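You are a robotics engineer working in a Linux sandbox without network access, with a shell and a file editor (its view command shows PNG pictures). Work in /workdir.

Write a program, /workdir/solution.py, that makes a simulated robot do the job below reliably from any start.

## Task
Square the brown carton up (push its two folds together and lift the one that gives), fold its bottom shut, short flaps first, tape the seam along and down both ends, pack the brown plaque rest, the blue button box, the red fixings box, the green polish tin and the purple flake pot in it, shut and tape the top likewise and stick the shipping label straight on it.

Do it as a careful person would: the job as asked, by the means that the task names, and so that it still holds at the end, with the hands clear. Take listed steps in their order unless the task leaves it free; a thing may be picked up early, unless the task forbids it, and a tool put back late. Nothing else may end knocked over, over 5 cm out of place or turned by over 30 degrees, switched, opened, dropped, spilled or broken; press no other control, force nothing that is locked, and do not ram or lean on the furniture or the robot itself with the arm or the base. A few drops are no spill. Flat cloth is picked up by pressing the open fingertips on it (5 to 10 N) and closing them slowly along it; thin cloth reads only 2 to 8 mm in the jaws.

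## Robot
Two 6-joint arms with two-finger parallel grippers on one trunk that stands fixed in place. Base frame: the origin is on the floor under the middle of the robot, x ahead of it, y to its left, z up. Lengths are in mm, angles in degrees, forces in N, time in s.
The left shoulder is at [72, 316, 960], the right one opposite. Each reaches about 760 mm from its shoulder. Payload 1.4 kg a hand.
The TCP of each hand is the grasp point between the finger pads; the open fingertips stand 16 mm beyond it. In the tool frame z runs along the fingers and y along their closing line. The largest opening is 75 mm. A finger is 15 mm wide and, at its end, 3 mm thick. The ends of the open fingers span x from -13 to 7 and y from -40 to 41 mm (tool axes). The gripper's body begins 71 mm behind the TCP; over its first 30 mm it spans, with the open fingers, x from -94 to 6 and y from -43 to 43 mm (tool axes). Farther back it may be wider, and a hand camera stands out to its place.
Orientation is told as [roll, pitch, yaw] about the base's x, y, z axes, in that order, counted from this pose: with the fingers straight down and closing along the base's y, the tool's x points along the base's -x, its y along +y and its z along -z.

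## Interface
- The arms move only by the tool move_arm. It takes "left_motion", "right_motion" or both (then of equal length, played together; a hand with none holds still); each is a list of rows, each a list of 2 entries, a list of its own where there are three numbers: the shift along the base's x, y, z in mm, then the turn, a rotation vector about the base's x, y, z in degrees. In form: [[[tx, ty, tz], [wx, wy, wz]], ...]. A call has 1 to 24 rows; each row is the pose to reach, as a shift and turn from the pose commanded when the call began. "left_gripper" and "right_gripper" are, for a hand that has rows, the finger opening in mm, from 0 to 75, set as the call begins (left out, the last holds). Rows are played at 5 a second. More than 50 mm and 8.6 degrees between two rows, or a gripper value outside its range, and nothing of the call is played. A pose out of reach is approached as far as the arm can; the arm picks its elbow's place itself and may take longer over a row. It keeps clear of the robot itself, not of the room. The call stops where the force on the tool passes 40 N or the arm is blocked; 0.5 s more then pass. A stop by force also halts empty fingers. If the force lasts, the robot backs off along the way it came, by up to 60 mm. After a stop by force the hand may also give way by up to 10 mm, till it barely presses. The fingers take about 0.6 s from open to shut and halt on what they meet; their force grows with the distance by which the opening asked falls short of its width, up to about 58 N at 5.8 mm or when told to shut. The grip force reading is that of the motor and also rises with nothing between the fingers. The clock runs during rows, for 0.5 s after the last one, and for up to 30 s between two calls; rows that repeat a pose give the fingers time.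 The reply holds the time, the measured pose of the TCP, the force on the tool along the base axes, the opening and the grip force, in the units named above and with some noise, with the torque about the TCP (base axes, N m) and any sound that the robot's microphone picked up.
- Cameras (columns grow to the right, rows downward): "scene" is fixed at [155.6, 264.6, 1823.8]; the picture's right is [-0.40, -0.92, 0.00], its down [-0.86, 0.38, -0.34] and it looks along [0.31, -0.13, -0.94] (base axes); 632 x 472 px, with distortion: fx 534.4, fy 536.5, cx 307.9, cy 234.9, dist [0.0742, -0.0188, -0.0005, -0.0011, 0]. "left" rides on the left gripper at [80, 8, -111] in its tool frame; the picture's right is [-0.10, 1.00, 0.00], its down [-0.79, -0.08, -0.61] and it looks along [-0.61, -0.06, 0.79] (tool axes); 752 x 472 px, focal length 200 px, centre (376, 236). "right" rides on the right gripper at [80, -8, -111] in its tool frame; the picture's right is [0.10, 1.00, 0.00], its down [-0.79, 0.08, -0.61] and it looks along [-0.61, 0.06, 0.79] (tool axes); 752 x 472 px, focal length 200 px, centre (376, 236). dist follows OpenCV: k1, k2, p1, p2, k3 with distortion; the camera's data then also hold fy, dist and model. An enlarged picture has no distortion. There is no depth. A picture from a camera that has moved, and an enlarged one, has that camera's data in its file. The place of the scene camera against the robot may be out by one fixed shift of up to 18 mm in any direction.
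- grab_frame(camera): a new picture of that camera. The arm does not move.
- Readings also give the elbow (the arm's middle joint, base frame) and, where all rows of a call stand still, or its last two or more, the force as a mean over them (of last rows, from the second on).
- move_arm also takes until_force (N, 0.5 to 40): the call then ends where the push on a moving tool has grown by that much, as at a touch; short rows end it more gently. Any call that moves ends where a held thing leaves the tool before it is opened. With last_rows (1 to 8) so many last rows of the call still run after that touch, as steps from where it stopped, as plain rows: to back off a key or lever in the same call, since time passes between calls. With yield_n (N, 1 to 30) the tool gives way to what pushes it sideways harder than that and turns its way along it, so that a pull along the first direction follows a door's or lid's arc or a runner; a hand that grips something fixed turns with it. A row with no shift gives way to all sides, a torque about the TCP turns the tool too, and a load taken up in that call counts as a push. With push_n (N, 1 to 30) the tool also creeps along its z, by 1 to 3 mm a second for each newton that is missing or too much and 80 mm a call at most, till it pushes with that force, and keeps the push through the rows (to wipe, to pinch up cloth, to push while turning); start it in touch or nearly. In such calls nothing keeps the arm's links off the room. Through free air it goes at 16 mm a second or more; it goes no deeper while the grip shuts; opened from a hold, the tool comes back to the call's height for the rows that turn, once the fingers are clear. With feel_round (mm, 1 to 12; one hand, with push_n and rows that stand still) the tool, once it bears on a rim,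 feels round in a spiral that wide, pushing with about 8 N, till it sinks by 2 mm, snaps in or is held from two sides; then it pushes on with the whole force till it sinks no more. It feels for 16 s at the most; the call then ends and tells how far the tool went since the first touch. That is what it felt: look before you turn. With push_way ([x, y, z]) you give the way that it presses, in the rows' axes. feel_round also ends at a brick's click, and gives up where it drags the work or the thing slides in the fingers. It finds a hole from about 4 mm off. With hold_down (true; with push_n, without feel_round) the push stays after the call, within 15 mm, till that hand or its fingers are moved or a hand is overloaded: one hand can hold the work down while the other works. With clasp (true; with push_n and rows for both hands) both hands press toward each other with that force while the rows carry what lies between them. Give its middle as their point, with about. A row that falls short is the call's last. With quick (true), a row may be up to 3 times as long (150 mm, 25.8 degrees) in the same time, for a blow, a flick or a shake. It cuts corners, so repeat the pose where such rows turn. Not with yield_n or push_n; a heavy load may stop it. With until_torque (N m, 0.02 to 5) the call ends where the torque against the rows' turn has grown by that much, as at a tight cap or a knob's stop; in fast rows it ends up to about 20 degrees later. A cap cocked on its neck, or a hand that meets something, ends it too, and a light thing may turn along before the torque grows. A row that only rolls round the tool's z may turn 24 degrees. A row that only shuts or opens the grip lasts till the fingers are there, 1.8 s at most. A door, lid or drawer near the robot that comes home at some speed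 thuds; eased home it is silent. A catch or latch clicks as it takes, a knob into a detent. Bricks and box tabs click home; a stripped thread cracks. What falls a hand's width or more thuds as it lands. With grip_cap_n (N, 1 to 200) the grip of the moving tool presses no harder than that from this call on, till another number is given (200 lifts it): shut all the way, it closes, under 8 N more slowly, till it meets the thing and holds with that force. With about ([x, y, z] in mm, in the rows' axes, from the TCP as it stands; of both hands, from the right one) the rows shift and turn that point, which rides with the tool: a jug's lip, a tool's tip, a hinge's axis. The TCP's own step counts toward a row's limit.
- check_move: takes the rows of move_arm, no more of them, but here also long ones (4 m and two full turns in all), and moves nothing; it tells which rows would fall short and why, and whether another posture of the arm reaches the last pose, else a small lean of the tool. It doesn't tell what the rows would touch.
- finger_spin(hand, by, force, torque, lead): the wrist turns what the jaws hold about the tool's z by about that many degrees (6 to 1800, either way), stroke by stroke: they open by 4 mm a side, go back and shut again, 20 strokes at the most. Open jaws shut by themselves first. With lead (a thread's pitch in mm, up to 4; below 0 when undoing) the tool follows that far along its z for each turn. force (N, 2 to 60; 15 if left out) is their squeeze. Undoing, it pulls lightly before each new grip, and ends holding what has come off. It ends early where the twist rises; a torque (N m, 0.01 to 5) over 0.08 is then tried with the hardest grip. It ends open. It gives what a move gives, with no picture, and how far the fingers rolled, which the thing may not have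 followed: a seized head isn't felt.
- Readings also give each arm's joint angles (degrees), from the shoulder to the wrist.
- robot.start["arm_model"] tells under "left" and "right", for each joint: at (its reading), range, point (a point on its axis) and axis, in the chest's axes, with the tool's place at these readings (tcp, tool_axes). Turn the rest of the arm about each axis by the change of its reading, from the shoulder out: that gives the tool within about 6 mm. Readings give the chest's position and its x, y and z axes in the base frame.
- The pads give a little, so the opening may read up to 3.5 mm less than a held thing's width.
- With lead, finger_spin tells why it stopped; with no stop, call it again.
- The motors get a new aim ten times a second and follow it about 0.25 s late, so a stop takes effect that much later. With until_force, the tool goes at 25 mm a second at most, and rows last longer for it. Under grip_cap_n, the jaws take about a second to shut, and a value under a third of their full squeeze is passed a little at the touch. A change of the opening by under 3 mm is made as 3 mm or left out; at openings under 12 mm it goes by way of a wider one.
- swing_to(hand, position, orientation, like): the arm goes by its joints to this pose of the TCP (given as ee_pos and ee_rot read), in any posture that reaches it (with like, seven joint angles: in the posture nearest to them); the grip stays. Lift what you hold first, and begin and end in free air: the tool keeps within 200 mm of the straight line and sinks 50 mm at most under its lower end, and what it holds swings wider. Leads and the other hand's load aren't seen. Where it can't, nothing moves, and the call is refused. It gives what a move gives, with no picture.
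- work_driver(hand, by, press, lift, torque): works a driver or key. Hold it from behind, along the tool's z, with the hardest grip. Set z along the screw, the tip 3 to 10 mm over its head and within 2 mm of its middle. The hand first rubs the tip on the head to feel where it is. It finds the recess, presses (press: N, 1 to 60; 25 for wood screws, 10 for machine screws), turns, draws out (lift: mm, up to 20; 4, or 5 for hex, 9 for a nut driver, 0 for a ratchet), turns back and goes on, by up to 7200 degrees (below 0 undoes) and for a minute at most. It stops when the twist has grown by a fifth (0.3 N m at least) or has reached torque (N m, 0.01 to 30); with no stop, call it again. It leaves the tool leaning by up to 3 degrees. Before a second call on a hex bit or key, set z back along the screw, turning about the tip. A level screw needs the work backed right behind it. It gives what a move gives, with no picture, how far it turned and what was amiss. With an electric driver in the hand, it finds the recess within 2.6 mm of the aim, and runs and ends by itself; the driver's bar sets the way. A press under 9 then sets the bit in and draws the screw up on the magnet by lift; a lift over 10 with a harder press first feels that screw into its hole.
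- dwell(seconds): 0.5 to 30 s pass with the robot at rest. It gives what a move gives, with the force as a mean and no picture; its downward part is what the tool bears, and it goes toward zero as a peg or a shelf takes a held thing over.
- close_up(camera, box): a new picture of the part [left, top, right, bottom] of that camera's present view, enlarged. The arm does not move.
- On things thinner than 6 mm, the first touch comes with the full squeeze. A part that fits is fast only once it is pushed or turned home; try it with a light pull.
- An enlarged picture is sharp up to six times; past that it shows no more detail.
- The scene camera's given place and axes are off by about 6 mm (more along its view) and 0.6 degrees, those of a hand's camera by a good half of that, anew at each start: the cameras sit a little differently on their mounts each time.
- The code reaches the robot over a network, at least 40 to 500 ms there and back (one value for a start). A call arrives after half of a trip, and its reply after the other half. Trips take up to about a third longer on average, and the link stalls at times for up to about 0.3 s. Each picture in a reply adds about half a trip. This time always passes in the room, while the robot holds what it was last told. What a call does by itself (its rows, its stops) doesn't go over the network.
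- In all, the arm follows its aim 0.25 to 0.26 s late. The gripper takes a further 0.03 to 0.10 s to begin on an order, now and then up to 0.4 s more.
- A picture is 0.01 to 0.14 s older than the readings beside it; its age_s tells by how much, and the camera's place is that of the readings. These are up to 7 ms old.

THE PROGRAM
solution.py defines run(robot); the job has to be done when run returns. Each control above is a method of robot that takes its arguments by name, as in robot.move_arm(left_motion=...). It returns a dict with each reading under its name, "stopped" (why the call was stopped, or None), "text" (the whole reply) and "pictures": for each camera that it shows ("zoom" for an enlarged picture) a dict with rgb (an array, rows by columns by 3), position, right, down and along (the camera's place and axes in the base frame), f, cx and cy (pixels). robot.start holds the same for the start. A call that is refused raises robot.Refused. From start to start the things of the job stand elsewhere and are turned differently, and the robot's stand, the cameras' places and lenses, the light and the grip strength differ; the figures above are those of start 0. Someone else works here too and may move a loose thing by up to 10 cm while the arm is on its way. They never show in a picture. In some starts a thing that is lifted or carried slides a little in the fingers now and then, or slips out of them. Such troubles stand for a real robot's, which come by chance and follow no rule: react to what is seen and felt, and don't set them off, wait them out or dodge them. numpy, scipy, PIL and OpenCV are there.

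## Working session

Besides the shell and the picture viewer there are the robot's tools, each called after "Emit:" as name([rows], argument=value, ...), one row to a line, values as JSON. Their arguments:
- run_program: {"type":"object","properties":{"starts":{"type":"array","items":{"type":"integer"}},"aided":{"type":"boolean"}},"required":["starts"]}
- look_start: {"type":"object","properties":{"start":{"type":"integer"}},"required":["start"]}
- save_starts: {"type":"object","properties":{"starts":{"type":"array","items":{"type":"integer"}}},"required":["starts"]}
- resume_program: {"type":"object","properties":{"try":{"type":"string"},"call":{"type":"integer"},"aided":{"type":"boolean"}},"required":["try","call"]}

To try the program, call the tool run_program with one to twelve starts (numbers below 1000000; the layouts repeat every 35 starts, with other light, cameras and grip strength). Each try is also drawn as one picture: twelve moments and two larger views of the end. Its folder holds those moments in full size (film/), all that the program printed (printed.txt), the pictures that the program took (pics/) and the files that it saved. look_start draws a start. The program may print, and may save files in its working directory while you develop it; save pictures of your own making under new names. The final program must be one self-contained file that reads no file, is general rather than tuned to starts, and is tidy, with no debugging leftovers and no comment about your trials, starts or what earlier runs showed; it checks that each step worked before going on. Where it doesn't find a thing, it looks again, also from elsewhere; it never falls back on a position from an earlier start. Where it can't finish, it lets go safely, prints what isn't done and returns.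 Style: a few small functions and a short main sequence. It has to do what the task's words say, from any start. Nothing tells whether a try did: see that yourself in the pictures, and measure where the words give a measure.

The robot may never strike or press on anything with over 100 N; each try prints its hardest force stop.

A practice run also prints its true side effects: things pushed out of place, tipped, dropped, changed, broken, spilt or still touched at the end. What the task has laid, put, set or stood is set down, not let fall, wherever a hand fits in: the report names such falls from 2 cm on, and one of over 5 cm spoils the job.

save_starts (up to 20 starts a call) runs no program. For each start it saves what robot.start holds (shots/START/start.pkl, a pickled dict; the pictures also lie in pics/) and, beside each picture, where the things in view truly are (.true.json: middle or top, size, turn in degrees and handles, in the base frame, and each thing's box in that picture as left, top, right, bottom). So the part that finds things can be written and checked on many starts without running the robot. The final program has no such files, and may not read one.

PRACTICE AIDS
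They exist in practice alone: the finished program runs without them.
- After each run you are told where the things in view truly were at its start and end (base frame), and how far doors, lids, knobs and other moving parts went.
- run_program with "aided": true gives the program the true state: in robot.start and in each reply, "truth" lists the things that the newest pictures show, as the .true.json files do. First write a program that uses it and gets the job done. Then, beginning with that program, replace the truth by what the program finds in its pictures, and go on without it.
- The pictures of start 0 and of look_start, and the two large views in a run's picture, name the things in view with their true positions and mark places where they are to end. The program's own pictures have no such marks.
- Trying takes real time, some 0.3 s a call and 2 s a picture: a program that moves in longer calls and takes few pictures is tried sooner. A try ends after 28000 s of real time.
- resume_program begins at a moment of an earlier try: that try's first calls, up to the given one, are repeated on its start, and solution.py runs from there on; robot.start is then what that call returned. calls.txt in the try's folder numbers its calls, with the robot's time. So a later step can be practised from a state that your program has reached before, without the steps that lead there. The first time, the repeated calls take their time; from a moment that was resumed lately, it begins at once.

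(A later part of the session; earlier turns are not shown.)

Emit:
run_program(starts=[33,0,1,2,3,5,7,10,11,13,14,19], aided=true)

```text
start 33: the program ran to its end; ended at 347 s after 131 calls; force stops 2, the hardest at 44 N; side effects: none; picture: runs/066_start33/film.png
truly, at the start (base frame, mm): brown carton middle [342.0, 144.0, 742.0], turned -66.0 degrees; brown plaque rest middle [574.0, 560.0, 767.0], turned -54.0 degrees; brown carton inside top [302.0, 126.0, 828.0], turned -66.0 degrees; blue button box middle [353.0, 456.0, 769.0], turned -54.0 degrees; red fixings box middle [472.0, 436.0, 770.0], turned -54.0 degrees; green polish tin middle [490.0, 548.0, 766.0], turned -54.0 degrees; purple flake pot middle [413.0, 523.0, 774.0], turned -54.0 degrees; shipping label middle [354.0, -387.0, 830.0], turned -86.0 degrees; brown carton front bottom flap middle [257.0, 106.0, 742.0], turned to 0.0 degrees (shut 90.0, open 0.0); brown carton left bottom flap middle [246.0, 140.0, 749.0], turned to 0.0 degrees (shut 90.0, open 0.0); brown carton back bottom flap middle [325.0, -49.0, 752.0], turned to 0.0 degrees (shut 90.0, open 0.0); brown carton left wall middle [328.0, 176.0, 749.0], turned to 2.0 degrees (shut 90.0, open 0.0); brown carton back wall middle [411.0, -12.0, 752.0], turned to 178.0 degrees (shut 90.0, open 0.0); order board middle [463.0, 492.0, 747.0], turned -54.0 degrees; brown carton front top flap middle [428.0, 182.0, 742.0], turned to 0.0 degrees (shut 90.0, open 0.0); brown carton left top flap middle [411.0, 212.0, 749.0], turned to 0.0 degrees (shut 90.0, open 0.0)
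truly, at the end (base frame, mm): brown plaque rest middle [586.0, 586.0, 767.0], turned -60.0 degrees; brown carton inside top [446.0, 258.0, 828.0], turned -77.0 degrees; blue button box middle [356.0, 503.0, 769.0], turned -59.0 degrees; red fixings box middle [472.0, 474.0, 770.0], turned -60.0 degrees; green polish tin middle [501.0, 583.0, 766.0], turned -60.0 degrees; purple flake pot middle [421.0, 565.0, 774.0], turned -59.0 degrees; shipping label middle [354.0, -387.0, 830.0], turned -86.0 degrees; label feeder middle [380.0, -385.0, 792.0], turned -86.0 degrees; brown carton left bottom flap middle [393.0, 285.0, 764.0], turned to -0.2 degrees (shut 90.0, open 0.0); red tape gun middle [447.0, -196.0, 784.0], turned 1.0 degrees; packing board middle [394.0, -312.0, 747.0], turned -86.0 degrees; brown carton front bottom flap middle [398.0, 247.0, 742.0], turned to 0.7 degrees (shut 90.0, open 0.0); brown carton left wall middle [481.0, 305.0, 764.0], turned to 12.5 degrees (shut 90.0, open 0.0); brown carton back bottom flap middle [436.0, 86.0, 782.0], turned to 0.2 degrees (shut 90.0, open 0.0); brown carton back wall middle [527.0, 107.0, 782.0], turned to 167.5 degrees (shut 90.0, open 0.0); brown carton left top flap middle [568.0, 326.0, 764.0], turned to 0.1 degrees (shut 90.0, open 0.0)
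truly, parts that move: brown carton front bottom flap turns from 90 (shut) to 0 (open) degrees: 0 at the start, 0 to 1.1 on the way, 0.7 at the end; brown carton left bottom flap turns from 90 (shut) to 0 (open) degrees: 0 at the start, -1 to 0 on the way, -0.2 at the end; brown carton back bottom flap turns from 90 (shut) to 0 (open) degrees: 0 at the start, 0 to 0.7 on the way, 0.2 at the end; brown carton left wall turns from 90 (shut) to 0 (open) degrees: 2 at the start, 2 to 135 on the way, 12.5 at the end; brown carton back wall turns from 90 (shut) to 0 (open) degrees: 178 at the start, 45 to 178 on the way, 167.5 at the end; brown carton front top flap turns from 90 (shut) to 0 (open) degrees: 0 at the start, 0 to 0.2 on the way, 0.2 at the end; brown carton left top flap turns from 90 (shut) to 0 (open) degrees: 0 at the start, 0 to 1.6 on the way, 0.1 at the end; brown carton right bottom flap turns from 90 (shut) to 0 (open) degrees: -0 at the start, -0.1 to 0.2 on the way, 0.2 at the end

start 0: the program ran to its end; ended at 258 s after 116 calls; force stops 0; side effects: none; picture: runs/066_start0/film.png
truly, at the start (base frame, mm): brown plaque rest middle [454.0, 527.0, 767.0], turned 67.0 degrees; brown carton inside top [442.0, 133.0, 828.0], turned -90.0 degrees; blue button box middle [656.0, 390.0, 769.0], turned 67.0 degrees; red fixings box middle [612.0, 502.0, 770.0], turned 67.0 degrees; green polish tin middle [507.0, 460.0, 766.0], turned 67.0 degrees; purple flake pot middle [567.0, 407.0, 774.0], turned 67.0 degrees; shipping label middle [465.0, -407.0, 830.0], turned -88.0 degrees; brown carton back bottom flap middle [394.0, -38.0, 752.0], turned to 0.0 degrees (shut 90.0, open 0.0); brown carton front bottom flap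 middle [393.0, 132.0, 742.0], turned to 0.0 degrees (shut 90.0, open 0.0); brown carton left bottom flap middle [396.0, 168.0, 749.0], turned to 0.0 degrees (shut 90.0, open 0.0); brown carton back wall middle [488.0, -37.0, 752.0], turned to 178.0 degrees (shut 90.0, open 0.0); brown carton left wall middle [486.0, 168.0, 749.0], turned to 2.0 degrees (shut 90.0, open 0.0); brown carton back top flap middle [582.0, -36.0, 752.0], turned to 0.0 degrees (shut 90.0, open 0.0); red tape gun middle [502.0, -248.0, 784.0], turned 2.0 degrees; brown carton front top flap middle [580.0, 134.0, 742.0], turned to 0.0 degrees (shut 90.0, open 0.0); brown carton left top flap middle [576.0, 169.0, 749.0], turned to 0.0 degrees (shut 90.0, open 0.0)
truly, at the end (base frame, mm): brown carton middle [501.0, 77.0, 876.0], turned -91.0 degrees; brown plaque rest middle [454.0, 527.0, 767.0], turned 67.0 degrees; brown carton inside top [414.0, 79.0, 832.0], turned -91.0 degrees; blue button box middle [656.0, 390.0, 769.0], turned 67.0 degrees; red fixings box middle [612.0, 502.0, 770.0], turned 67.0 degrees; purple flake pot middle [567.0, 407.0, 774.0], turned 67.0 degrees; shipping label middle [465.0, -407.0, 830.0], turned -88.0 degrees; brown carton left top flap middle [417.0, 196.0, 966.0], turned to 1.2 degrees (shut 90.0, open 0.0); brown carton back top flap middle [328.0, 73.0, 970.0], turned to 1.2 degrees (shut 90.0, open 0.0); brown carton left wall middle [417.0, 197.0, 876.0], turned to 87.5 degrees (shut 90.0, open 0.0); brown carton right top flap middle [412.0, -47.0, 966.0], turned to 0.0 degrees (shut 90.0, open 0.0); brown carton front top flap middle [501.0, 77.0, 970.0], turned to 0.7 degrees (shut 90.0, open 0.0); brown carton back wall middle [327.0,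 73.0, 876.0], turned to 92.5 degrees (shut 90.0, open 0.0); brown carton right wall middle [412.0, -47.0, 876.0], turned to 87.5 degrees (shut 90.0, open 0.0); brown carton left bottom flap middle [417.0, 197.0, 787.0], turned to -0.0 degrees (shut 90.0, open 0.0); label feeder middle [491.0, -406.0, 792.0], turned -88.0 degrees
truly, parts that move: brown carton back bottom flap turns from 90 (shut) to 0 (open) degrees: 0 at the start, 0 to 0 on the way, 0 at the end; brown carton front bottom flap turns from 90 (shut) to 0 (open) degrees: 0 at the start, 0 to 0.9 on the way, 0.9 at the end; brown carton left bottom flap turns from 90 (shut) to 0 (open) degrees: 0 at the start, 0 to 0 on the way, -0 at the end; brown carton back wall turns from 90 (shut) to 0 (open) degrees: 178 at the start, 45 to 178 on the way, 92.5 at the end; brown carton left wall turns from 90 (shut) to 0 (open) degrees: 2 at the start, 2 to 135 on the way, 87.5 at the end; brown carton back top flap turns from 90 (shut) to 0 (open) degrees: 0 at the start, 0 to 1.2 on the way, 1.2 at the end; brown carton front top flap turns from 90 (shut) to 0 (open) degrees: 0 at the start, 0 to 0.7 on the way, 0.7 at the end; brown carton left top flap turns from 90 (shut) to 0 (open) degrees: 0 at the start, 0 to 1.3 on the way, 1.2 at the end

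start 1: the program ran to its end; ended at 277 s after 109 calls; force stops 0; side effects: none; picture: runs/066_start1/film.png
truly, at the start (base frame, mm): brown carton middle [513.0, -15.0, 742.0], turned -87.0 degrees; brown plaque rest middle [583.0, 495.0, 767.0], turned -20.0 degrees; brown carton inside top [468.0, -18.0, 828.0], turned -87.0 degrees; blue button box middle [457.0, 286.0, 769.0], turned -20.0 degrees; red fixings box middle [567.0, 336.0, 770.0], turned -20.0 degrees; green polish tin middle [519.0, 439.0, 766.0], turned -20.0 degrees; purple flake pot middle [469.0, 375.0, 774.0], turned -20.0 degrees; shipping label middle [461.0, -527.0, 830.0], turned -91.0 degrees; brown carton front bottom flap middle [419.0, -21.0, 742.0], turned to 0.0 degrees (shut 90.0, open 0.0); brown carton left bottom flap middle [421.0, 14.0, 749.0], turned to 0.0 degrees (shut 90.0, open 0.0); brown carton back bottom flap middle [429.0, -190.0, 752.0], turned to 0.0 degrees (shut 90.0, open 0.0); brown carton right bottom flap middle [435.0, -225.0, 745.0], turned to -0.0 degrees (shut 90.0, open 0.0); brown carton left wall middle [511.0, 20.0, 749.0], turned to 2.0 degrees (shut 90.0, open 0.0); brown carton back wall middle [523.0, -185.0, 752.0], turned to 178.0 degrees (shut 90.0, open 0.0); order board middle [528.0, 377.0, 747.0], turned -20.0 degrees; brown carton left top flap middle [600.0, 25.0, 749.0], turned to 0.0 degrees (shut 90.0, open 0.0)
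truly, at the end (base frame, mm): brown carton middle [515.0, 2.0, 876.0], turned -89.0 degrees; brown plaque rest middle [583.0, 495.0, 767.0], turned -20.0 degrees; brown carton inside top [428.0, 0.0, 832.0], turned -89.0 degrees; blue button box middle [457.0, 286.0, 769.0], turned -20.0 degrees; red fixings box middle [567.0, 336.0, 770.0], turned -20.0 degrees; green polish tin middle [519.0, 439.0, 766.0], turned -20.0 degrees; purple flake pot middle [469.0, 375.0, 774.0], turned -20.0 degrees; shipping label middle [461.0, -527.0, 830.0], turned -91.0 degrees; brown carton right top flap middle [430.0, -121.0, 966.0], turned to -0.0 degrees (shut 90.0, open 0.0); brown carton left top flap middle [425.0, 121.0, 966.0], turned to 1.2 degrees (shut 90.0, open 0.0); brown carton right wall middle [430.0, -121.0, 876.0], turned to 90.1 degrees (shut 90.0, open 0.0); brown carton back top flap middle [342.0, -1.0, 970.0], turned to 0.6 degrees (shut 90.0, open 0.0); brown carton left wall middle [425.0, 122.0, 876.0], turned to 90.1 degrees (shut 90.0, open 0.0); brown carton front top flap middle [514.0, 2.0, 970.0], turned to 1.3 degrees (shut 90.0, open 0.0); brown carton back wall middle [341.0, -1.0, 876.0], turned to 89.9 degrees (shut 90.0, open 0.0); brown carton right bottom flap middle [430.0, -121.0, 787.0], turned to 0.0 degrees (shut 90.0, open 0.0)
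truly, parts that move: brown carton front bottom flap turns from 90 (shut) to 0 (open) degrees: 0 at the start, 0 to 0.4 on the way, 0.4 at the end; brown carton left bottom flap turns from 90 (shut) to 0 (open) degrees: 0 at the start, 0 to 0 on the way, -0 at the end; brown carton back bottom flap turns from 90 (shut) to 0 (open) degrees: 0 at the start, 0 to 0 on the way, 0 at the end; brown carton right bottom flap turns from 90 (shut) to 0 (open) degrees: -0 at the start, -0 to -0 on the way, 0 at the end; brown carton left wall turns from 90 (shut) to 0 (open) degrees: 2 at the start, 2 to 119.6 on the way, 90.1 at the end; brown carton back wall turns from 90 (shut) to 0 (open) degrees: 178 at the start, 45 to 178 on the way, 89.9 at the end; brown carton left top flap turns from 90 (shut) to 0 (open) degrees: 0 at the start, 0 to 1.7 on the way, 1.2 at the end; brown carton back top flap turns from 90 (shut) to 0 (open) degrees: 0 at the start, 0 to 1.1 on the way, 0.6 at the end

start 2: the program ran to its end; ended at 604 s after 283 calls; force stops 3, the hardest at 40 N; side effects: none; picture: runs/066_start2/film.png
truly, at the start (base frame, mm): brown carton middle [382.0, 37.0, 742.0], turned -107.0 degrees; brown plaque rest middle [500.0, 488.0, 767.0], turned -26.0 degrees; brown carton inside top [339.0, 50.0, 828.0], turned -107.0 degrees; blue button box middle [353.0, 293.0, 769.0], turned -26.0 degrees; red fixings box middle [467.0, 331.0, 770.0], turned -26.0 degrees; green polish tin middle [431.0, 439.0, 766.0], turned -26.0 degrees; purple flake pot middle [374.0, 381.0, 774.0], turned -26.0 degrees; shipping label middle [303.0, -522.0, 830.0], turned -93.0 degrees; brown carton back bottom flap middle [243.0, -98.0, 752.0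], turned to 0.0 degrees (shut 90.0, open 0.0); brown carton front bottom flap middle [292.0, 64.0, 742.0], turned to 0.0 degrees (shut 90.0, open 0.0); brown carton left bottom flap middle [306.0, 97.0, 749.0], turned to 0.0 degrees (shut 90.0, open 0.0); brown carton back wall middle [333.0, -125.0, 752.0], turned to 178.0 degrees (shut 90.0, open 0.0); order board middle [433.0, 376.0, 747.0], turned -26.0 degrees; brown carton right bottom flap middle [237.0, -133.0, 745.0], turned to -0.0 degrees (shut 90.0, open 0.0); brown carton left wall middle [392.0, 71.0, 749.0], turned to 2.0 degrees (shut 90.0, open 0.0); brown carton back top flap middle [423.0, -152.0, 752.0], turned to 0.0 degrees (shut 90.0, open 0.0)
truly, at the end (base frame, mm): brown carton middle [322.0, 2.0, 876.0], turned -88.0 degrees; brown plaque rest middle [500.0, 488.0, 767.0], turned -26.0 degrees; brown carton inside top [409.0, 4.0, 921.0], turned -88.0 degrees; blue button box middle [353.0, 293.0, 769.0], turned -26.0 degrees; red fixings box middle [467.0, 331.0, 770.0], turned -26.0 degrees; green polish tin middle [431.0, 439.0, 766.0], turned -26.0 degrees; purple flake pot middle [374.0, 381.0, 774.0], turned -26.0 degrees; shipping label middle [303.0, -522.0, 830.0], turned -93.0 degrees; brown carton right bottom flap middle [413.0, -77.0, 922.0], turned to 92.1 degrees (shut 90.0, open 0.0); brown carton left bottom flap middle [405.0, 80.0, 918.0], turned to 97.2 degrees (shut 90.0, open 0.0); brown carton left wall middle [406.0, 123.0, 876.0], turned to 87.8 degrees (shut 90.0, open 0.0); brown carton right wall middle [413.0, -121.0, 876.0], turned to 87.8 degrees (shut 90.0, open 0.0); brown carton front bottom flap middle [366.0, 3.0, 927.0], turned to 90.5 degrees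 (shut 90.0, open 0.0); red tape gun middle [361.0, -374.0, 784.0], turned -4.0 degrees; brown carton back bottom flap middle [453.0, 0.0, 927.0], turned to 89.9 degrees (shut 90.0, open 0.0); brown carton left top flap middle [406.0, 122.0, 787.0], turned to 1.4 degrees (shut 90.0, open 0.0)
truly, parts that move: brown carton back bottom flap turns from 90 (shut) to 0 (open) degrees: 0 at the start, 0 to 90.3 on the way, 89.9 at the end; brown carton front bottom flap turns from 90 (shut) to 0 (open) degrees: 0 at the start, 0 to 90.5 on the way, 90.5 at the end; brown carton left bottom flap turns from 90 (shut) to 0 (open) degrees: 0 at the start, 0 to 143.6 on the way, 97.2 at the end; brown carton back wall turns from 90 (shut) to 0 (open) degrees: 178 at the start, 45 to 178 on the way, 92.2 at the end; brown carton right bottom flap turns from 90 (shut) to 0 (open) degrees: -0 at the start, -0 to 143.5 on the way, 92.1 at the end; brown carton left wall turns from 90 (shut) to 0 (open) degrees: 2 at the start, 2 to 117.1 on the way, 87.8 at the end; brown carton back top flap turns from 90 (shut) to 0 (open) degrees: 0 at the start, -0.6 to 2.6 on the way, 1.1 at the end; brown carton right top flap turns from 90 (shut) to 0 (open) degrees: -0 at the start, -0 to 9.9 on the way, 1.4 at the end

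start 3: the program ran to its end; ended at 538 s after 213 calls; force stops 0; side effects: none; picture: runs/066_start3/film.png
truly, at the start (base frame, mm): brown carton middle [380.0, 44.0, 742.0], turned -100.0 degrees; brown plaque rest middle [475.0, 249.0, 767.0], turned 179.0 degrees; brown carton inside top [337.0, 52.0, 828.0], turned -100.0 degrees; blue button box middle [526.0, 488.0, 769.0], turned 179.0 degrees; red fixings box middle [439.0, 405.0, 770.0], turned 179.0 degrees; green polish tin middle [517.0, 323.0, 766.0], turned 179.0 degrees; purple flake pot middle [544.0, 399.0, 774.0], turned 179.0 degrees; shipping label middle [311.0, -512.0, 830.0], turned -90.0 degrees; red tape gun middle [354.0, -354.0, 784.0], turned 0.0 degrees; label feeder middle [337.0, -512.0, 792.0], turned -90.0 degrees; packing board middle [356.0, -439.0, 747.0], turned -90.0 degrees; brown carton right wall middle [344.0, -158.0, 745.0], turned to 2.0 degrees (shut 90.0, open 0.0); brown carton right bottom flap middle [256.0, -141.0, 745.0], turned to -0.0 degrees (shut 90.0, open 0.0); brown carton back wall middle [350.0, -123.0, 752.0], turned to 178.0 degrees (shut 90.0, open 0.0); brown carton back bottom flap middle [258.0, -106.0, 752.0], turned to 0.0 degrees (shut 90.0, open 0.0); brown carton back top flap middle [443.0, -139.0, 752.0], turned to 0.0 degrees (shut 90.0, open 0.0)
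truly, at the end (base frame, mm): brown carton middle [530.0, -15.0, 792.0], turned -91.0 degrees; brown plaque rest middle [475.0, 249.0, 767.0], turned 179.0 degrees; brown carton inside top [444.0, -13.0, 748.0], turned -91.0 degrees; blue button box middle [526.0, 488.0, 769.0], turned 179.0 degrees; red fixings box middle [439.0, 405.0, 770.0], turned 179.0 degrees; green polish tin middle [517.0, 323.0, 766.0], turned 179.0 degrees; purple flake pot middle [544.0, 399.0, 774.0], turned 179.0 degrees; shipping label middle [311.0, -512.0, 830.0], turned -90.0 degrees; brown carton right top flap middle [441.0, -135.0, 882.0], turned to 1.4 degrees (shut 90.0, open 0.0); brown carton left top flap middle [446.0, 100.0, 882.0], turned to 10.9 degrees (shut 90.0, open 0.0); brown carton back top flap middle [358.0, -13.0, 886.0], turned to 1.0 degrees (shut 90.0, open 0.0); red tape gun middle [360.0, -358.0, 784.0], turned 0.0 degrees; brown carton right wall middle [441.0, -136.0, 792.0], turned to 89.3 degrees (shut 90.0, open 0.0); brown carton left wall middle [446.0, 108.0, 792.0], turned to 89.3 degrees (shut 90.0, open 0.0); brown carton front top flap middle [530.0, -15.0, 886.0], turned to 0.6 degrees (shut 90.0, open 0.0); label feeder middle [337.0, -512.0, 792.0], turned -90.0 degrees
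truly, parts that move: brown carton right wall turns from 90 (shut) to 0 (open) degrees: 2 at the start, 2 to 135 on the way, 89.3 at the end; brown carton right bottom flap turns from 90 (shut) to 0 (open) degrees: -0 at the start, -0 to 142.3 on the way, 89.9 at the end; brown carton back wall turns from 90 (shut) to 0 (open) degrees: 178 at the start, 45 to 178 on the way, 90.7 at the end; brown carton back bottom flap turns from 90 (shut) to 0 (open) degrees: 0 at the start, 0 to 90.3 on the way, 90.1 at the end; brown carton back top flap turns from 90 (shut) to 0 (open) degrees: 0 at the start, -0.4 to 2.8 on the way, 1 at the end; brown carton left wall turns from 90 (shut) to 0 (open) degrees: 2 at the start, 2 to 135 on the way, 89.3 at the end; brown carton right top flap turns from 90 (shut) to 0 (open) degrees: -0 at the start, -0 to 12.9 on the way, 1.4 at the end; brown carton left top flap turns from 90 (shut) to 0 (open) degrees: 0 at the start, 0 to 27.1 on the way, 10.9 at the end

start 5: the program ran to its end; ended at 256 s after 109 calls; force stops 0; side effects: none; picture: runs/066_start5/film.png
truly, at the start (base frame, mm): brown carton middle [356.0, 77.0, 742.0], turned -113.0 degrees; brown plaque rest middle [603.0, 349.0, 767.0], turned -101.0 degrees; brown carton inside top [315.0, 95.0, 828.0], turned -113.0 degrees; blue button box middle [376.0, 438.0, 769.0], turned -101.0 degrees; red fixings box middle [443.0, 339.0, 770.0], turned -101.0 degrees; green polish tin middle [537.0, 402.0, 766.0], turned -101.0 degrees; purple flake pot middle [466.0, 441.0, 774.0], turned -101.0 degrees; shipping label middle [301.0, -495.0, 830.0], turned -92.0 degrees; brown carton back bottom flap middle [204.0, -43.0, 752.0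], turned to 0.0 degrees (shut 90.0, open 0.0); brown carton back wall middle [291.0, -79.0, 752.0], turned to 178.0 degrees (shut 90.0, open 0.0); brown carton front bottom flap middle [270.0, 113.0, 742.0], turned to 0.0 degrees (shut 90.0, open 0.0); brown carton left bottom flap middle [287.0, 144.0, 749.0], turned to 0.0 degrees (shut 90.0, open 0.0); brown carton left wall middle [370.0, 110.0, 749.0], turned to 2.0 degrees (shut 90.0, open 0.0); brown carton back top flap middle [377.0, -116.0, 752.0], turned to 0.0 degrees (shut 90.0, open 0.0); brown carton front top flap middle [443.0, 41.0, 742.0], turned to 0.0 degrees (shut 90.0, open 0.0); brown carton left top flap middle [453.0, 75.0, 749.0], turned to 0.0 degrees (shut 90.0, open 0.0)
truly, at the end (base frame, mm): brown carton middle [504.0, -7.0, 876.0], turned -92.0 degrees; brown plaque rest middle [603.0, 349.0, 767.0], turned -101.0 degrees; brown carton inside top [418.0, -4.0, 832.0], turned -92.0 degrees; blue button box middle [376.0, 438.0, 769.0], turned -101.0 degrees; red fixings box middle [443.0, 339.0, 770.0], turned -101.0 degrees; green polish tin middle [537.0, 402.0, 766.0], turned -101.0 degrees; purple flake pot middle [466.0, 441.0, 774.0], turned -101.0 degrees; shipping label middle [301.0, -495.0, 830.0], turned -92.0 degrees; brown carton right top flap middle [413.0, -127.0, 966.0], turned to 0.0 degrees (shut 90.0, open 0.0); brown carton left top flap middle [422.0, 116.0, 966.0], turned to 1.0 degrees (shut 90.0, open 0.0); brown carton right wall middle [413.0, -127.0, 876.0], turned to 89.3 degrees (shut 90.0, open 0.0); brown carton left wall middle [422.0, 117.0, 876.0], turned to 89.3 degrees (shut 90.0, open 0.0); brown carton back top flap middle [331.0, -3.0,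 970.0], turned to 1.1 degrees (shut 90.0, open 0.0); red tape gun middle [349.0, -339.0, 784.0], turned -2.0 degrees; brown carton front top flap middle [503.0, -7.0, 970.0], turned to 1.1 degrees (shut 90.0, open 0.0); brown carton back wall middle [331.0, -3.0, 876.0], turned to 90.7 degrees (shut 90.0, open 0.0)
truly, parts that move: brown carton back bottom flap turns from 90 (shut) to 0 (open) degrees: 0 at the start, 0 to 0 on the way, 0 at the end; brown carton back wall turns from 90 (shut) to 0 (open) degrees: 178 at the start, 45 to 178 on the way, 90.7 at the end; brown carton front bottom flap turns from 90 (shut) to 0 (open) degrees: 0 at the start, 0 to 0.6 on the way, 0.6 at the end; brown carton left bottom flap turns from 90 (shut) to 0 (open) degrees: 0 at the start, 0 to 0 on the way, -0 at the end; brown carton left wall turns from 90 (shut) to 0 (open) degrees: 2 at the start, 2 to 120.5 on the way, 89.3 at the end; brown carton back top flap turns from 90 (shut) to 0 (open) degrees: 0 at the start, 0 to 1.1 on the way, 1.1 at the end; brown carton front top flap turns from 90 (shut) to 0 (open) degrees: 0 at the start, 0 to 1.1 on the way, 1.1 at the end; brown carton left top flap turns from 90 (shut) to 0 (open) degrees: 0 at the start, 0 to 1.4 on the way, 1 at the end

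start 7: the program ran to its end; ended at 243 s after 116 calls; force stops 0; side effects: none; picture: runs/066_start7/film.png
truly, at the start (base frame, mm): brown plaque rest middle [417.0, 362.0, 767.0], turned 134.0 degrees; brown carton inside top [372.0, 93.0, 828.0], turned -86.0 degrees; blue button box middle [620.0, 497.0, 769.0], turned 134.0 degrees; red fixings box middle [500.0, 499.0, 770.0], turned 134.0 degrees; green polish tin middle [498.0, 385.0, 766.0], turned 134.0 degrees; purple flake pot middle [571.0, 421.0, 774.0], turned 134.0 degrees; shipping label middle [414.0, -420.0, 830.0], turned -84.0 degrees; label feeder middle [440.0, -417.0, 792.0], turned -84.0 degrees; packing board middle [451.0, -343.0, 747.0], turned -84.0 degrees; red tape gun middle [440.0, -259.0, 784.0], turned 6.0 degrees; brown carton left bottom flap middle [324.0, 125.0, 749.0], turned to 0.0 degrees (shut 90.0, open 0.0); brown carton right bottom flap middle [343.0, -114.0, 745.0], turned to -0.0 degrees (shut 90.0, open 0.0); brown carton front bottom flap middle [323.0, 90.0, 742.0], turned to 0.0 degrees (shut 90.0, open 0.0); brown carton left wall middle [414.0, 132.0, 749.0], turned to 2.0 degrees (shut 90.0, open 0.0); brown carton back bottom flap middle [336.0, -80.0, 752.0], turned to 0.0 degrees (shut 90.0, open 0.0); brown carton right wall middle [432.0, -108.0, 745.0], turned to 2.0 degrees (shut 90.0, open 0.0)
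truly, at the end (base frame, mm): brown carton middle [355.0, 81.0, 876.0], turned -66.0 degrees; brown plaque rest middle [417.0, 362.0, 767.0], turned 134.0 degrees; brown carton inside top [434.0, 116.0, 921.0], turned -66.0 degrees; blue button box middle [620.0, 497.0, 769.0], turned 134.0 degrees; red fixings box middle [500.0, 499.0, 770.0], turned 134.0 degrees; green polish tin middle [498.0, 385.0, 766.0], turned 134.0 degrees; purple flake pot middle [571.0, 421.0, 774.0], turned 134.0 degrees; shipping label middle [414.0, -420.0, 830.0], turned -84.0 degrees; brown carton left bottom flap middle [393.0, 188.0, 966.0], turned to 1.1 degrees (shut 90.0, open 0.0); brown carton front bottom flap middle [355.0, 81.0, 970.0], turned to 0.0 degrees (shut 90.0, open 0.0); brown carton left wall middle [393.0, 189.0, 876.0], turned to 63.2 degrees (shut 90.0, open 0.0); brown carton back bottom flap middle [528.0, 74.0, 970.0], turned to 0.1 degrees (shut 90.0, open 0.0); brown carton right bottom flap middle [490.0, -33.0, 966.0], turned to 1.4 degrees (shut 90.0, open 0.0); brown carton left top flap middle [393.0, 189.0, 787.0], turned to -0.0 degrees (shut 90.0, open 0.0); red tape gun middle [440.0, -259.0, 784.0], turned 6.0 degrees; label feeder middle [440.0, -417.0, 792.0], turned -84.0 degrees
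truly, parts that move: brown carton left bottom flap turns from 90 (shut) to 0 (open) degrees: 0 at the start, 0 to 1.1 on the way, 1.1 at the end; brown carton right bottom flap turns from 90 (shut) to 0 (open) degrees: -0 at the start, -0 to 1.4 on the way, 1.4 at the end; brown carton front bottom flap turns from 90 (shut) to 0 (open) degrees: 0 at the start, 0 to 0.1 on the way, 0 at the end; brown carton left wall turns from 90 (shut) to 0 (open) degrees: 2 at the start, 2 to 135 on the way, 63.2 at the end; brown carton back bottom flap turns from 90 (shut) to 0 (open) degrees: 0 at the start, 0 to 0.1 on the way, 0.1 at the end; brown carton right wall turns from 90 (shut) to 0 (open) degrees: 2 at the start, 2 to 135 on the way, 63.2 at the end; brown carton left top flap turns from 90 (shut) to 0 (open) degrees: 0 at the start, 0 to 0 on the way, -0 at the end; brown carton front top flap turns from 90 (shut) to 0 (open) degrees: 0 at the start, 0 to 0 on the way, 0 at the end

start 10: the program ran to its end; ended at 334 s after 126 calls; force stops 0; side effects: none; picture: runs/066_start10/film.png
truly, at the start (base frame, mm): brown plaque rest middle [594.0, 568.0, 767.0], turned 37.0 degrees; brown carton inside top [418.0, 134.0, 828.0], turned -98.0 degrees; blue button box middle [701.0, 349.0, 769.0], turned 37.0 degrees; red fixings box middle [719.0, 468.0, 770.0], turned 37.0 degrees; green polish tin middle [607.0, 484.0, 766.0], turned 37.0 degrees; purple flake pot middle [633.0, 407.0, 774.0], turned 37.0 degrees; shipping label middle [445.0, -387.0, 830.0], turned -95.0 degrees; brown carton back bottom flap middle [345.0, -27.0, 752.0], turned to 0.0 degrees (shut 90.0, open 0.0); brown carton right bottom flap middle [344.0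, -62.0, 745.0], turned to -0.0 degrees (shut 90.0, open 0.0); brown carton front bottom flap middle [370.0, 141.0, 742.0], turned to 0.0 degrees (shut 90.0, open 0.0); brown carton back wall middle [438.0, -40.0, 752.0], turned to 178.0 degrees (shut 90.0, open 0.0); brown carton left bottom flap middle [379.0, 175.0, 749.0], turned to 0.0 degrees (shut 90.0, open 0.0); brown carton right wall middle [433.0, -75.0, 745.0], turned to 2.0 degrees (shut 90.0, open 0.0); brown carton left wall middle [468.0, 162.0, 749.0], turned to 2.0 degrees (shut 90.0, open 0.0); brown carton back top flap middle [531.0, -54.0, 752.0], turned to 0.0 degrees (shut 90.0, open 0.0); brown carton right top flap middle [522.0, -88.0, 745.0], turned to -0.0 degrees (shut 90.0, open 0.0)
truly, at the end (base frame, mm): brown carton middle [382.0, 351.0, 742.0], turned -68.0 degrees; brown plaque rest middle [595.0, 569.0, 767.0], turned 36.0 degrees; brown carton inside top [341.0, 334.0, 828.0], turned -68.0 degrees; blue button box middle [701.0, 349.0, 769.0], turned 36.0 degrees; red fixings box middle [719.0, 468.0, 770.0], turned 36.0 degrees; green polish tin middle [607.0, 484.0, 766.0], turned 36.0 degrees; purple flake pot middle [633.0, 408.0, 774.0], turned 36.0 degrees; shipping label middle [445.0, -387.0, 830.0], turned -95.0 degrees; brown carton back bottom flap middle [359.0, 159.0, 762.0], turned to 0.0 degrees (shut 90.0, open 0.0); label feeder middle [471.0, -390.0, 792.0], turned -95.0 degrees; brown carton back wall middle [446.0, 194.0, 762.0], turned to 174.4 degrees (shut 90.0, open 0.0); brown carton left bottom flap middle [285.0, 350.0, 754.0], turned to 0.0 degrees (shut 90.0, open 0.0); brown carton front bottom flap middle [295.0, 316.0, 742.0], turned to 0.1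 degrees (shut 90.0, open 0.0); brown carton left wall middle [369.0, 384.0, 754.0], turned to 5.6 degrees (shut 90.0, open 0.0); brown carton right bottom flap middle [376.0, 127.0, 750.0], turned to 0.0 degrees (shut 90.0, open 0.0); brown carton right wall middle [459.0, 161.0, 750.0], turned to 5.6 degrees (shut 90.0, open 0.0)
truly, parts that move: brown carton back bottom flap turns from 90 (shut) to 0 (open) degrees: 0 at the start, 0 to 0 on the way, 0 at the end; brown carton right bottom flap turns from 90 (shut) to 0 (open) degrees: -0 at the start, -0.1 to 0.1 on the way, 0 at the end; brown carton front bottom flap turns from 90 (shut) to 0 (open) degrees: 0 at the start, 0 to 0.2 on the way, 0.1 at the end; brown carton back wall turns from 90 (shut) to 0 (open) degrees: 178 at the start, 45 to 178 on the way, 174.4 at the end; brown carton left bottom flap turns from 90 (shut) to 0 (open) degrees: 0 at the start, 0 to 0 on the way, 0 at the end; brown carton right wall turns from 90 (shut) to 0 (open) degrees: 2 at the start, 2 to 135 on the way, 5.6 at the end; brown carton left wall turns from 90 (shut) to 0 (open) degrees: 2 at the start, 2 to 117.7 on the way, 5.6 at the end; brown carton back top flap turns from 90 (shut) to 0 (open) degrees: 0 at the start, 0 to 0 on the way, 0 at the end

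start 11: the program ran to its end; ended at 583 s after 286 calls; force stops 0; side effects: none; picture: runs/066_start11/film.png
truly, at the start (base frame, mm): brown carton middle [527.0, 63.0, 742.0], turned -93.0 degrees; brown plaque rest middle [567.0, 569.0, 767.0], turned 13.0 degrees; brown carton inside top [483.0, 66.0, 828.0], turned -93.0 degrees; blue button box middle [576.0, 324.0, 769.0], turned 13.0 degrees; red fixings box middle [640.0, 426.0, 770.0], turned 13.0 degrees; green polish tin middle [545.0, 487.0, 766.0], turned 13.0 degrees; purple flake pot middle [537.0, 406.0, 774.0], turned 13.0 degrees; shipping label middle [566.0, -460.0, 830.0], turned -87.0 degrees; label feeder middle [592.0, -458.0, 792.0], turned -87.0 degrees; brown carton right bottom flap middle [427.0, -137.0, 745.0], turned to -0.0 degrees (shut 90.0, open 0.0); packing board middle [607.0, -385.0, 747.0], turned -87.0 degrees; brown carton back bottom flap middle [425.0, -101.0, 752.0], turned to 0.0 degrees (shut 90.0, open 0.0); red tape gun middle [601.0, -300.0, 784.0], turned 3.0 degrees; brown carton back wall middle [518.0, -106.0, 752.0], turned to 178.0 degrees (shut 90.0, open 0.0)
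truly, at the end (base frame, mm): brown carton middle [551.0, 4.0, 792.0], turned -90.0 degrees; brown plaque rest middle [567.0, 569.0, 767.0], turned 13.0 degrees; brown carton inside top [464.0, 3.0, 748.0], turned -90.0 degrees; blue button box middle [440.0, 64.0, 761.0], turned -90.0 degrees; red fixings box middle [640.0, 426.0, 770.0], turned 13.0 degrees; green polish tin middle [439.0, -77.0, 758.0], turned -98.0 degrees; purple flake pot middle [442.0, -18.0, 764.0], turned -88.0 degrees; shipping label middle [566.0, -460.0, 830.0], turned -87.0 degrees; brown carton left top flap middle [462.0, 149.0, 873.0], turned to -38.8 degrees (shut 90.0, open 0.0); brown carton right top flap middle [467.0, -149.0, 873.0], turned to -38.6 degrees (shut 90.0, open 0.0); brown carton back top flap middle [378.0, -4.0, 886.0], turned to 1.1 degrees (shut 90.0, open 0.0); brown carton left wall middle [463.0, 122.0, 792.0], turned to 87.8 degrees (shut 90.0, open 0.0); brown carton right wall middle [465.0, -122.0, 792.0], turned to 87.8 degrees (shut 90.0, open 0.0); brown carton front top flap middle [552.0, 4.0, 886.0], turned to -0.8 degrees (shut 90.0, open 0.0); brown carton back wall middle [377.0, -4.0, 792.0], turned to 92.2 degrees (shut 90.0, open 0.0)
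truly, parts that move: brown carton right bottom flap turns from 90 (shut) to 0 (open) degrees: -0 at the start, -0 to 145.7 on the way, 89.9 at the end; brown carton back bottom flap turns from 90 (shut) to 0 (open) degrees: 0 at the start, 0 to 90.3 on the way, 90 at the end; brown carton back wall turns from 90 (shut) to 0 (open) degrees: 178 at the start, 45 to 178 on the way, 92.2 at the end; brown carton left bottom flap turns from 90 (shut) to 0 (open) degrees: 0 at the start, 0 to 145.3 on the way, 89.9 at the end; brown carton right wall turns from 90 (shut) to 0 (open) degrees: 2 at the start, 2 to 135 on the way, 87.8 at the end; brown carton right top flap turns from 90 (shut) to 0 (open) degrees: -0 at the start, -73.7 to -0 on the way, -38.6 at the end; brown carton front bottom flap turns from 90 (shut) to 0 (open) degrees: 0 at the start, 0 to 90.3 on the way, 90.2 at the end; brown carton left wall turns from 90 (shut) to 0 (open) degrees: 2 at the start, 2 to 117.8 on the way, 87.8 at the end

start 13: the program ran to its end; ended at 513 s after 240 calls; force stops 0; side effects: none; picture: runs/066_start13/film.png
truly, at the start (base frame, mm): brown carton middle [386.0, 9.0, 742.0], turned -91.0 degrees; brown plaque rest middle [408.0, 269.0, 767.0], turned 93.0 degrees; brown carton inside top [341.0, 10.0, 828.0], turned -91.0 degrees; blue button box middle [650.0, 236.0, 769.0], turned 93.0 degrees; red fixings box middle [561.0, 317.0, 770.0], turned 93.0 degrees; green polish tin middle [485.0, 233.0, 766.0], turned 93.0 degrees; purple flake pot middle [563.0, 212.0, 774.0], turned 93.0 degrees; shipping label middle [406.0, -495.0, 830.0], turned -89.0 degrees; label feeder middle [432.0, -495.0, 792.0], turned -89.0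 degrees; packing board middle [450.0, -423.0, 747.0], turned -89.0 degrees; red tape gun middle [448.0, -337.0, 784.0], turned 1.0 degrees; brown carton right bottom flap middle [291.0, -193.0, 745.0], turned to -0.0 degrees (shut 90.0, open 0.0); brown carton back bottom flap middle [288.0, -158.0, 752.0], turned to 0.0 degrees (shut 90.0, open 0.0); brown carton back wall middle [382.0, -160.0, 752.0], turned to 178.0 degrees (shut 90.0, open 0.0); brown carton back top flap middle [476.0, -162.0, 752.0], turned to 0.0 degrees (shut 90.0, open 0.0)
truly, at the end (base frame, mm): brown carton middle [651.0, -35.0, 792.0], turned -99.0 degrees; brown plaque rest middle [408.0, 272.0, 767.0], turned 92.0 degrees; brown carton inside top [565.0, -22.0, 748.0], turned -99.0 degrees; blue button box middle [650.0, 237.0, 769.0], turned 92.0 degrees; red fixings box middle [562.0, 318.0, 770.0], turned 92.0 degrees; green polish tin middle [485.0, 235.0, 766.0], turned 92.0 degrees; purple flake pot middle [563.0, 213.0, 774.0], turned 92.0 degrees; shipping label middle [406.0, -495.0, 830.0], turned -89.0 degrees; brown carton right top flap middle [546.0, -143.0, 882.0], turned to 1.2 degrees (shut 90.0, open 0.0); red tape gun middle [453.0, -340.0, 784.0], turned -1.0 degrees; brown carton back top flap middle [480.0, -12.0, 886.0], turned to 1.5 degrees (shut 90.0, open 0.0); brown carton left top flap middle [582.0, 90.0, 882.0], turned to 10.2 degrees (shut 90.0, open 0.0); label feeder middle [432.0, -495.0, 792.0], turned -89.0 degrees; packing board middle [451.0, -423.0, 747.0], turned -89.0 degrees; brown carton right wall middle [546.0, -144.0, 792.0], turned to 88.7 degrees (shut 90.0, open 0.0); order board middle [539.0, 267.0, 747.0], turned 92.0 degrees
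truly, parts that move: brown carton right bottom flap turns from 90 (shut) to 0 (open) degrees: -0 at the start, -0 to 143.2 on the way, 89.9 at the end; brown carton back bottom flap turns from 90 (shut) to 0 (open) degrees: 0 at the start, -1.4 to 90.3 on the way, 90.1 at the end; brown carton back wall turns from 90 (shut) to 0 (open) degrees: 178 at the start, 45 to 178 on the way, 91.3 at the end; brown carton back top flap turns from 90 (shut) to 0 (open) degrees: 0 at the start, -1 to 1.8 on the way, 1.5 at the end; brown carton left top flap turns from 90 (shut) to 0 (open) degrees: 0 at the start, 0 to 26.8 on the way, 10.2 at the end; brown carton right top flap turns from 90 (shut) to 0 (open) degrees: -0 at the start, -0 to 13.7 on the way, 1.2 at the end; brown carton left wall turns from 90 (shut) to 0 (open) degrees: 2 at the start, 2 to 118.1 on the way, 88.7 at the end; brown carton right wall turns from 90 (shut) to 0 (open) degrees: 2 at the start, 2 to 135 on the way, 88.7 at the end

start 14: the program ran to its end; ended at 279 s after 130 calls; force stops 0; side effects: none; picture: runs/066_start14/film.png
truly, at the start (base frame, mm): brown carton middle [377.0, -25.0, 742.0], turned -90.0 degrees; brown plaque rest middle [433.0, 152.0, 767.0], turned 172.0 degrees; brown carton inside top [332.0, -25.0, 828.0], turned -90.0 degrees; blue button box middle [513.0, 383.0, 769.0], turned 172.0 degrees; red fixings box middle [416.0, 311.0, 770.0], turned 172.0 degrees; green polish tin middle [483.0, 220.0, 766.0], turned 172.0 degrees; purple flake pot middle [520.0, 293.0, 774.0], turned 172.0 degrees; shipping label middle [353.0, -535.0, 830.0], turned -94.0 degrees; brown carton front bottom flap middle [283.0, -25.0, 742.0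], turned to 0.0 degrees (shut 90.0, open 0.0); brown carton left bottom flap middle [287.0, 10.0, 749.0], turned to 0.0 degrees (shut 90.0, open 0.0); brown carton back bottom flap middle [283.0, -195.0, 752.0], turned to 0.0 degrees (shut 90.0, open 0.0); brown carton left wall middle [377.0, 10.0, 749.0], turned to 2.0 degrees (shut 90.0, open 0.0); brown carton back wall middle [377.0, -195.0, 752.0], turned to 178.0 degrees (shut 90.0, open 0.0); brown carton right bottom flap middle [287.0, -230.0, 745.0], turned to -0.0 degrees (shut 90.0, open 0.0); brown carton right wall middle [377.0, -230.0, 745.0], turned to 2.0 degrees (shut 90.0, open 0.0); brown carton front top flap middle [471.0, -25.0, 742.0], turned to 0.0 degrees (shut 90.0, open 0.0)
truly, at the end (base frame, mm): brown carton middle [521.0, -49.0, 876.0], turned -90.0 degrees; brown plaque rest middle [438.0, 145.0, 767.0], turned 173.0 degrees; brown carton inside top [435.0, -49.0, 832.0], turned -90.0 degrees; red fixings box middle [416.0, 311.0, 770.0], turned 172.0 degrees; green polish tin middle [483.0, 220.0, 766.0], turned 172.0 degrees; purple flake pot middle [520.0, 293.0, 774.0], turned 172.0 degrees; shipping label middle [353.0, -535.0, 830.0], turned -94.0 degrees; brown carton right top flap middle [435.0, -172.0, 966.0], turned to 0.0 degrees (shut 90.0, open 0.0); brown carton back top flap middle [348.0, -51.0, 970.0], turned to 0.2 degrees (shut 90.0, open 0.0); brown carton left top flap middle [435.0, 71.0, 966.0], turned to 0.9 degrees (shut 90.0, open 0.0); brown carton right wall middle [434.0, -172.0, 876.0], turned to 89.1 degrees (shut 90.0, open 0.0); brown carton front top flap middle [521.0, -49.0, 970.0], turned to 0.4 degrees (shut 90.0, open 0.0); brown carton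 back wall middle [348.0, -51.0, 876.0], turned to 90.9 degrees (shut 90.0, open 0.0); brown carton left wall middle [435.0, 71.0, 876.0], turned to 89.1 degrees (shut 90.0, open 0.0); brown carton right bottom flap middle [435.0, -172.0, 787.0], turned to 0.0 degrees (shut 90.0, open 0.0); red tape gun middle [407.0, -381.0, 784.0], turned -4.0 degrees
truly, parts that move: brown carton front bottom flap turns from 90 (shut) to 0 (open) degrees: 0 at the start, 0 to 0.6 on the way, 0.6 at the end; brown carton left bottom flap turns from 90 (shut) to 0 (open) degrees: 0 at the start, 0 to 0 on the way, -0 at the end; brown carton back bottom flap turns from 90 (shut) to 0 (open) degrees: 0 at the start, 0 to 0 on the way, 0 at the end; brown carton left wall turns from 90 (shut) to 0 (open) degrees: 2 at the start, 2 to 135 on the way, 89.1 at the end; brown carton back wall turns from 90 (shut) to 0 (open) degrees: 178 at the start, 45 to 178 on the way, 90.9 at the end; brown carton right bottom flap turns from 90 (shut) to 0 (open) degrees: -0 at the start, -0 to -0 on the way, 0 at the end; brown carton right wall turns from 90 (shut) to 0 (open) degrees: 2 at the start, 2 to 135 on the way, 89.1 at the end; brown carton front top flap turns from 90 (shut) to 0 (open) degrees: 0 at the start, 0 to 0.4 on the way, 0.4 at the end

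start 19: the program ran to its end; ended at 285 s after 117 calls; force stops 0; side effects: none; picture: runs/066_start19/film.png
truly, at the start (base frame, mm): brown carton middle [344.0, 11.0, 742.0], turned -81.0 degrees; brown plaque rest middle [364.0, 461.0, 767.0], turned 33.0 degrees; brown carton inside top [300.0, 4.0, 828.0], turned -81.0 degrees; blue button box middle [458.0, 236.0, 769.0], turned 33.0 degrees; red fixings box middle [483.0, 353.0, 770.0], turned 33.0 degrees; green polish tin middle [372.0, 377.0, 766.0], turned 33.0 degrees; purple flake pot middle [393.0, 298.0, 774.0], turned 33.0 degrees; shipping label middle [355.0, -525.0, 830.0], turned -88.0 degrees; order board middle [427.0, 347.0, 747.0], turned 33.0 degrees; brown carton front bottom flap middle [252.0, -3.0, 742.0], turned to 0.0 degrees (shut 90.0, open 0.0); brown carton left bottom flap middle [250.0, 32.0, 749.0], turned to 0.0 degrees (shut 90.0, open 0.0); brown carton back bottom flap middle [277.0, -171.0, 752.0], turned to 0.0 degrees (shut 90.0, open 0.0); brown carton left wall middle [339.0, 46.0, 749.0], turned to 2.0 degrees (shut 90.0, open 0.0); brown carton back wall middle [370.0, -157.0, 752.0], turned to 178.0 degrees (shut 90.0, open 0.0); brown carton right bottom flap middle [287.0, -205.0, 745.0], turned to -0.0 degrees (shut 90.0, open 0.0); brown carton right wall middle [375.0, -192.0, 745.0], turned to 2.0 degrees (shut 90.0, open 0.0)
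truly, at the end (base frame, mm): brown carton middle [529.0, 96.0, 742.0], turned -88.0 degrees; brown plaque rest middle [364.0, 515.0, 767.0], turned 27.0 degrees; brown carton inside top [484.0, 94.0, 828.0], turned -88.0 degrees; blue button box middle [433.0, 281.0, 769.0], turned 27.0 degrees; red fixings box middle [470.0, 395.0, 770.0], turned 27.0 degrees; green polish tin middle [363.0, 430.0, 766.0], turned 27.0 degrees; purple flake pot middle [375.0, 350.0, 774.0], turned 27.0 degrees; shipping label middle [355.0, -525.0, 830.0], turned -88.0 degrees; red tape gun middle [394.0, -367.0, 784.0], turned 2.0 degrees; order board middle [414.0, 396.0, 747.0], turned 27.0 degrees; label feeder middle [381.0, -524.0, 792.0], turned -88.0 degrees; packing board middle [398.0, -452.0, 747.0], turned -88.0 degrees; brown carton right bottom flap middle [447.0, -112.0, 745.0], turned to 0.0 degrees (shut 90.0, open 0.0); brown carton back bottom flap middle [442.0, -77.0, 751.0], turned to 0.3 degrees (shut 90.0, open 0.0); brown carton left bottom flap middle [438.0, 128.0, 749.0], turned to 0.1 degrees (shut 90.0, open 0.0)
truly, parts that move: brown carton front bottom flap turns from 90 (shut) to 0 (open) degrees: 0 at the start, 0 to 0.1 on the way, 0.1 at the end; brown carton left bottom flap turns from 90 (shut) to 0 (open) degrees: 0 at the start, 0 to 0.3 on the way, 0.1 at the end; brown carton back bottom flap turns from 90 (shut) to 0 (open) degrees: 0 at the start, 0 to 0.3 on the way, 0.3 at the end; brown carton left wall turns from 90 (shut) to 0 (open) degrees: 2 at the start, 2 to 2.3 on the way, 2 at the end; brown carton back wall turns from 90 (shut) to 0 (open) degrees: 178 at the start, 177.7 to 178 on the way, 178 at the end; brown carton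 right bottom flap turns from 90 (shut) to 0 (open) degrees: -0 at the start, -0.1 to -0 on the way, 0 at the end; brown carton right wall turns from 90 (shut) to 0 (open) degrees: 2 at the start, 2 to 2.3 on the way, 2 at the end; brown carton right top flap turns from 90 (shut) to 0 (open) degrees: -0 at the start, -0 to -0 on the way, -0 at the end
```

```bash
cd /workdir; ./L 'EXC|Giving|stopped in' | grep -v ^Backing | sed 's/ (the readings are from after the stop)//; s/; the commanded pose is now the measured one//g; s/the force on the tool passed its limit at//g; s/'"'"'g:[0-9]*'"'"', //g; s/Not done.*//' | cut -c1-170
```

```text
## 066_start0
Giving up: the carton cannot be turned over. 
EXC failed ['run:1291', 'stand_bottom_up:954', 'turn_over:950']
## 066_start1
Giving up: the carton cannot be turned over. 
EXC failed ['run:1291', 'stand_bottom_up:954', 'turn_over:950']
## 066_start2
  NOTE 254 ['stopped in row 12 (right hand):  40 N']
  NOTE 263 ['stopped in row 12 (left hand):  40 N']
  NOTE 272 ['stopped in row 12 (right hand):  40 N']
Giving up: the short flaps do not stay spread. 
EXC failed ['run:1291', 'pack:1217', 'spread_flaps:1114']
## 066_start3
Giving up: the carton cannot be turned over. 
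EXC failed ['run:1291', 'stand_upright:961', 'turn_over:950']
## 066_start5
Giving up: the carton cannot be turned over. 
EXC failed ['run:1291', 'stand_bottom_up:954', 'turn_over:950']
## 066_start7
Giving up: the carton cannot be turned over. 
EXC failed ['run:1291', 'stand_bottom_up:954', 'turn_over:950']
## 066_start10
Giving up: the carton does not stay square. 
EXC failed ['run:1291', 'square_up:884']
## 066_start11
Giving up: the green polish tin is not to be seen. 
EXC failed ['run:1291', 'pack:1219', 'pack_item:1205', 'take_item:1168', 'locate:749']
## 066_start13
Giving up: the carton cannot be turned over. 
EXC failed ['run:1291', 'stand_upright:961', 'turn_over:950']
## 066_start14
Giving up: the carton cannot be turned over. 
EXC failed ['run:1291', 'stand_bottom_up:954', 'turn_over:950']
## 066_start19
Giving up: the carton does not stay square. 
EXC failed ['run:1291', 'square_up:884']
## 066_start33
  NOTE 79 ['stopped in row 8 (right hand):  41 N']
  NOTE 116 ['stopped in row 15 (right hand):  44 N']
Giving up: the carton does not stay square. 
EXC failed ['run:1291', 'square_up:884']
13:49:06
```

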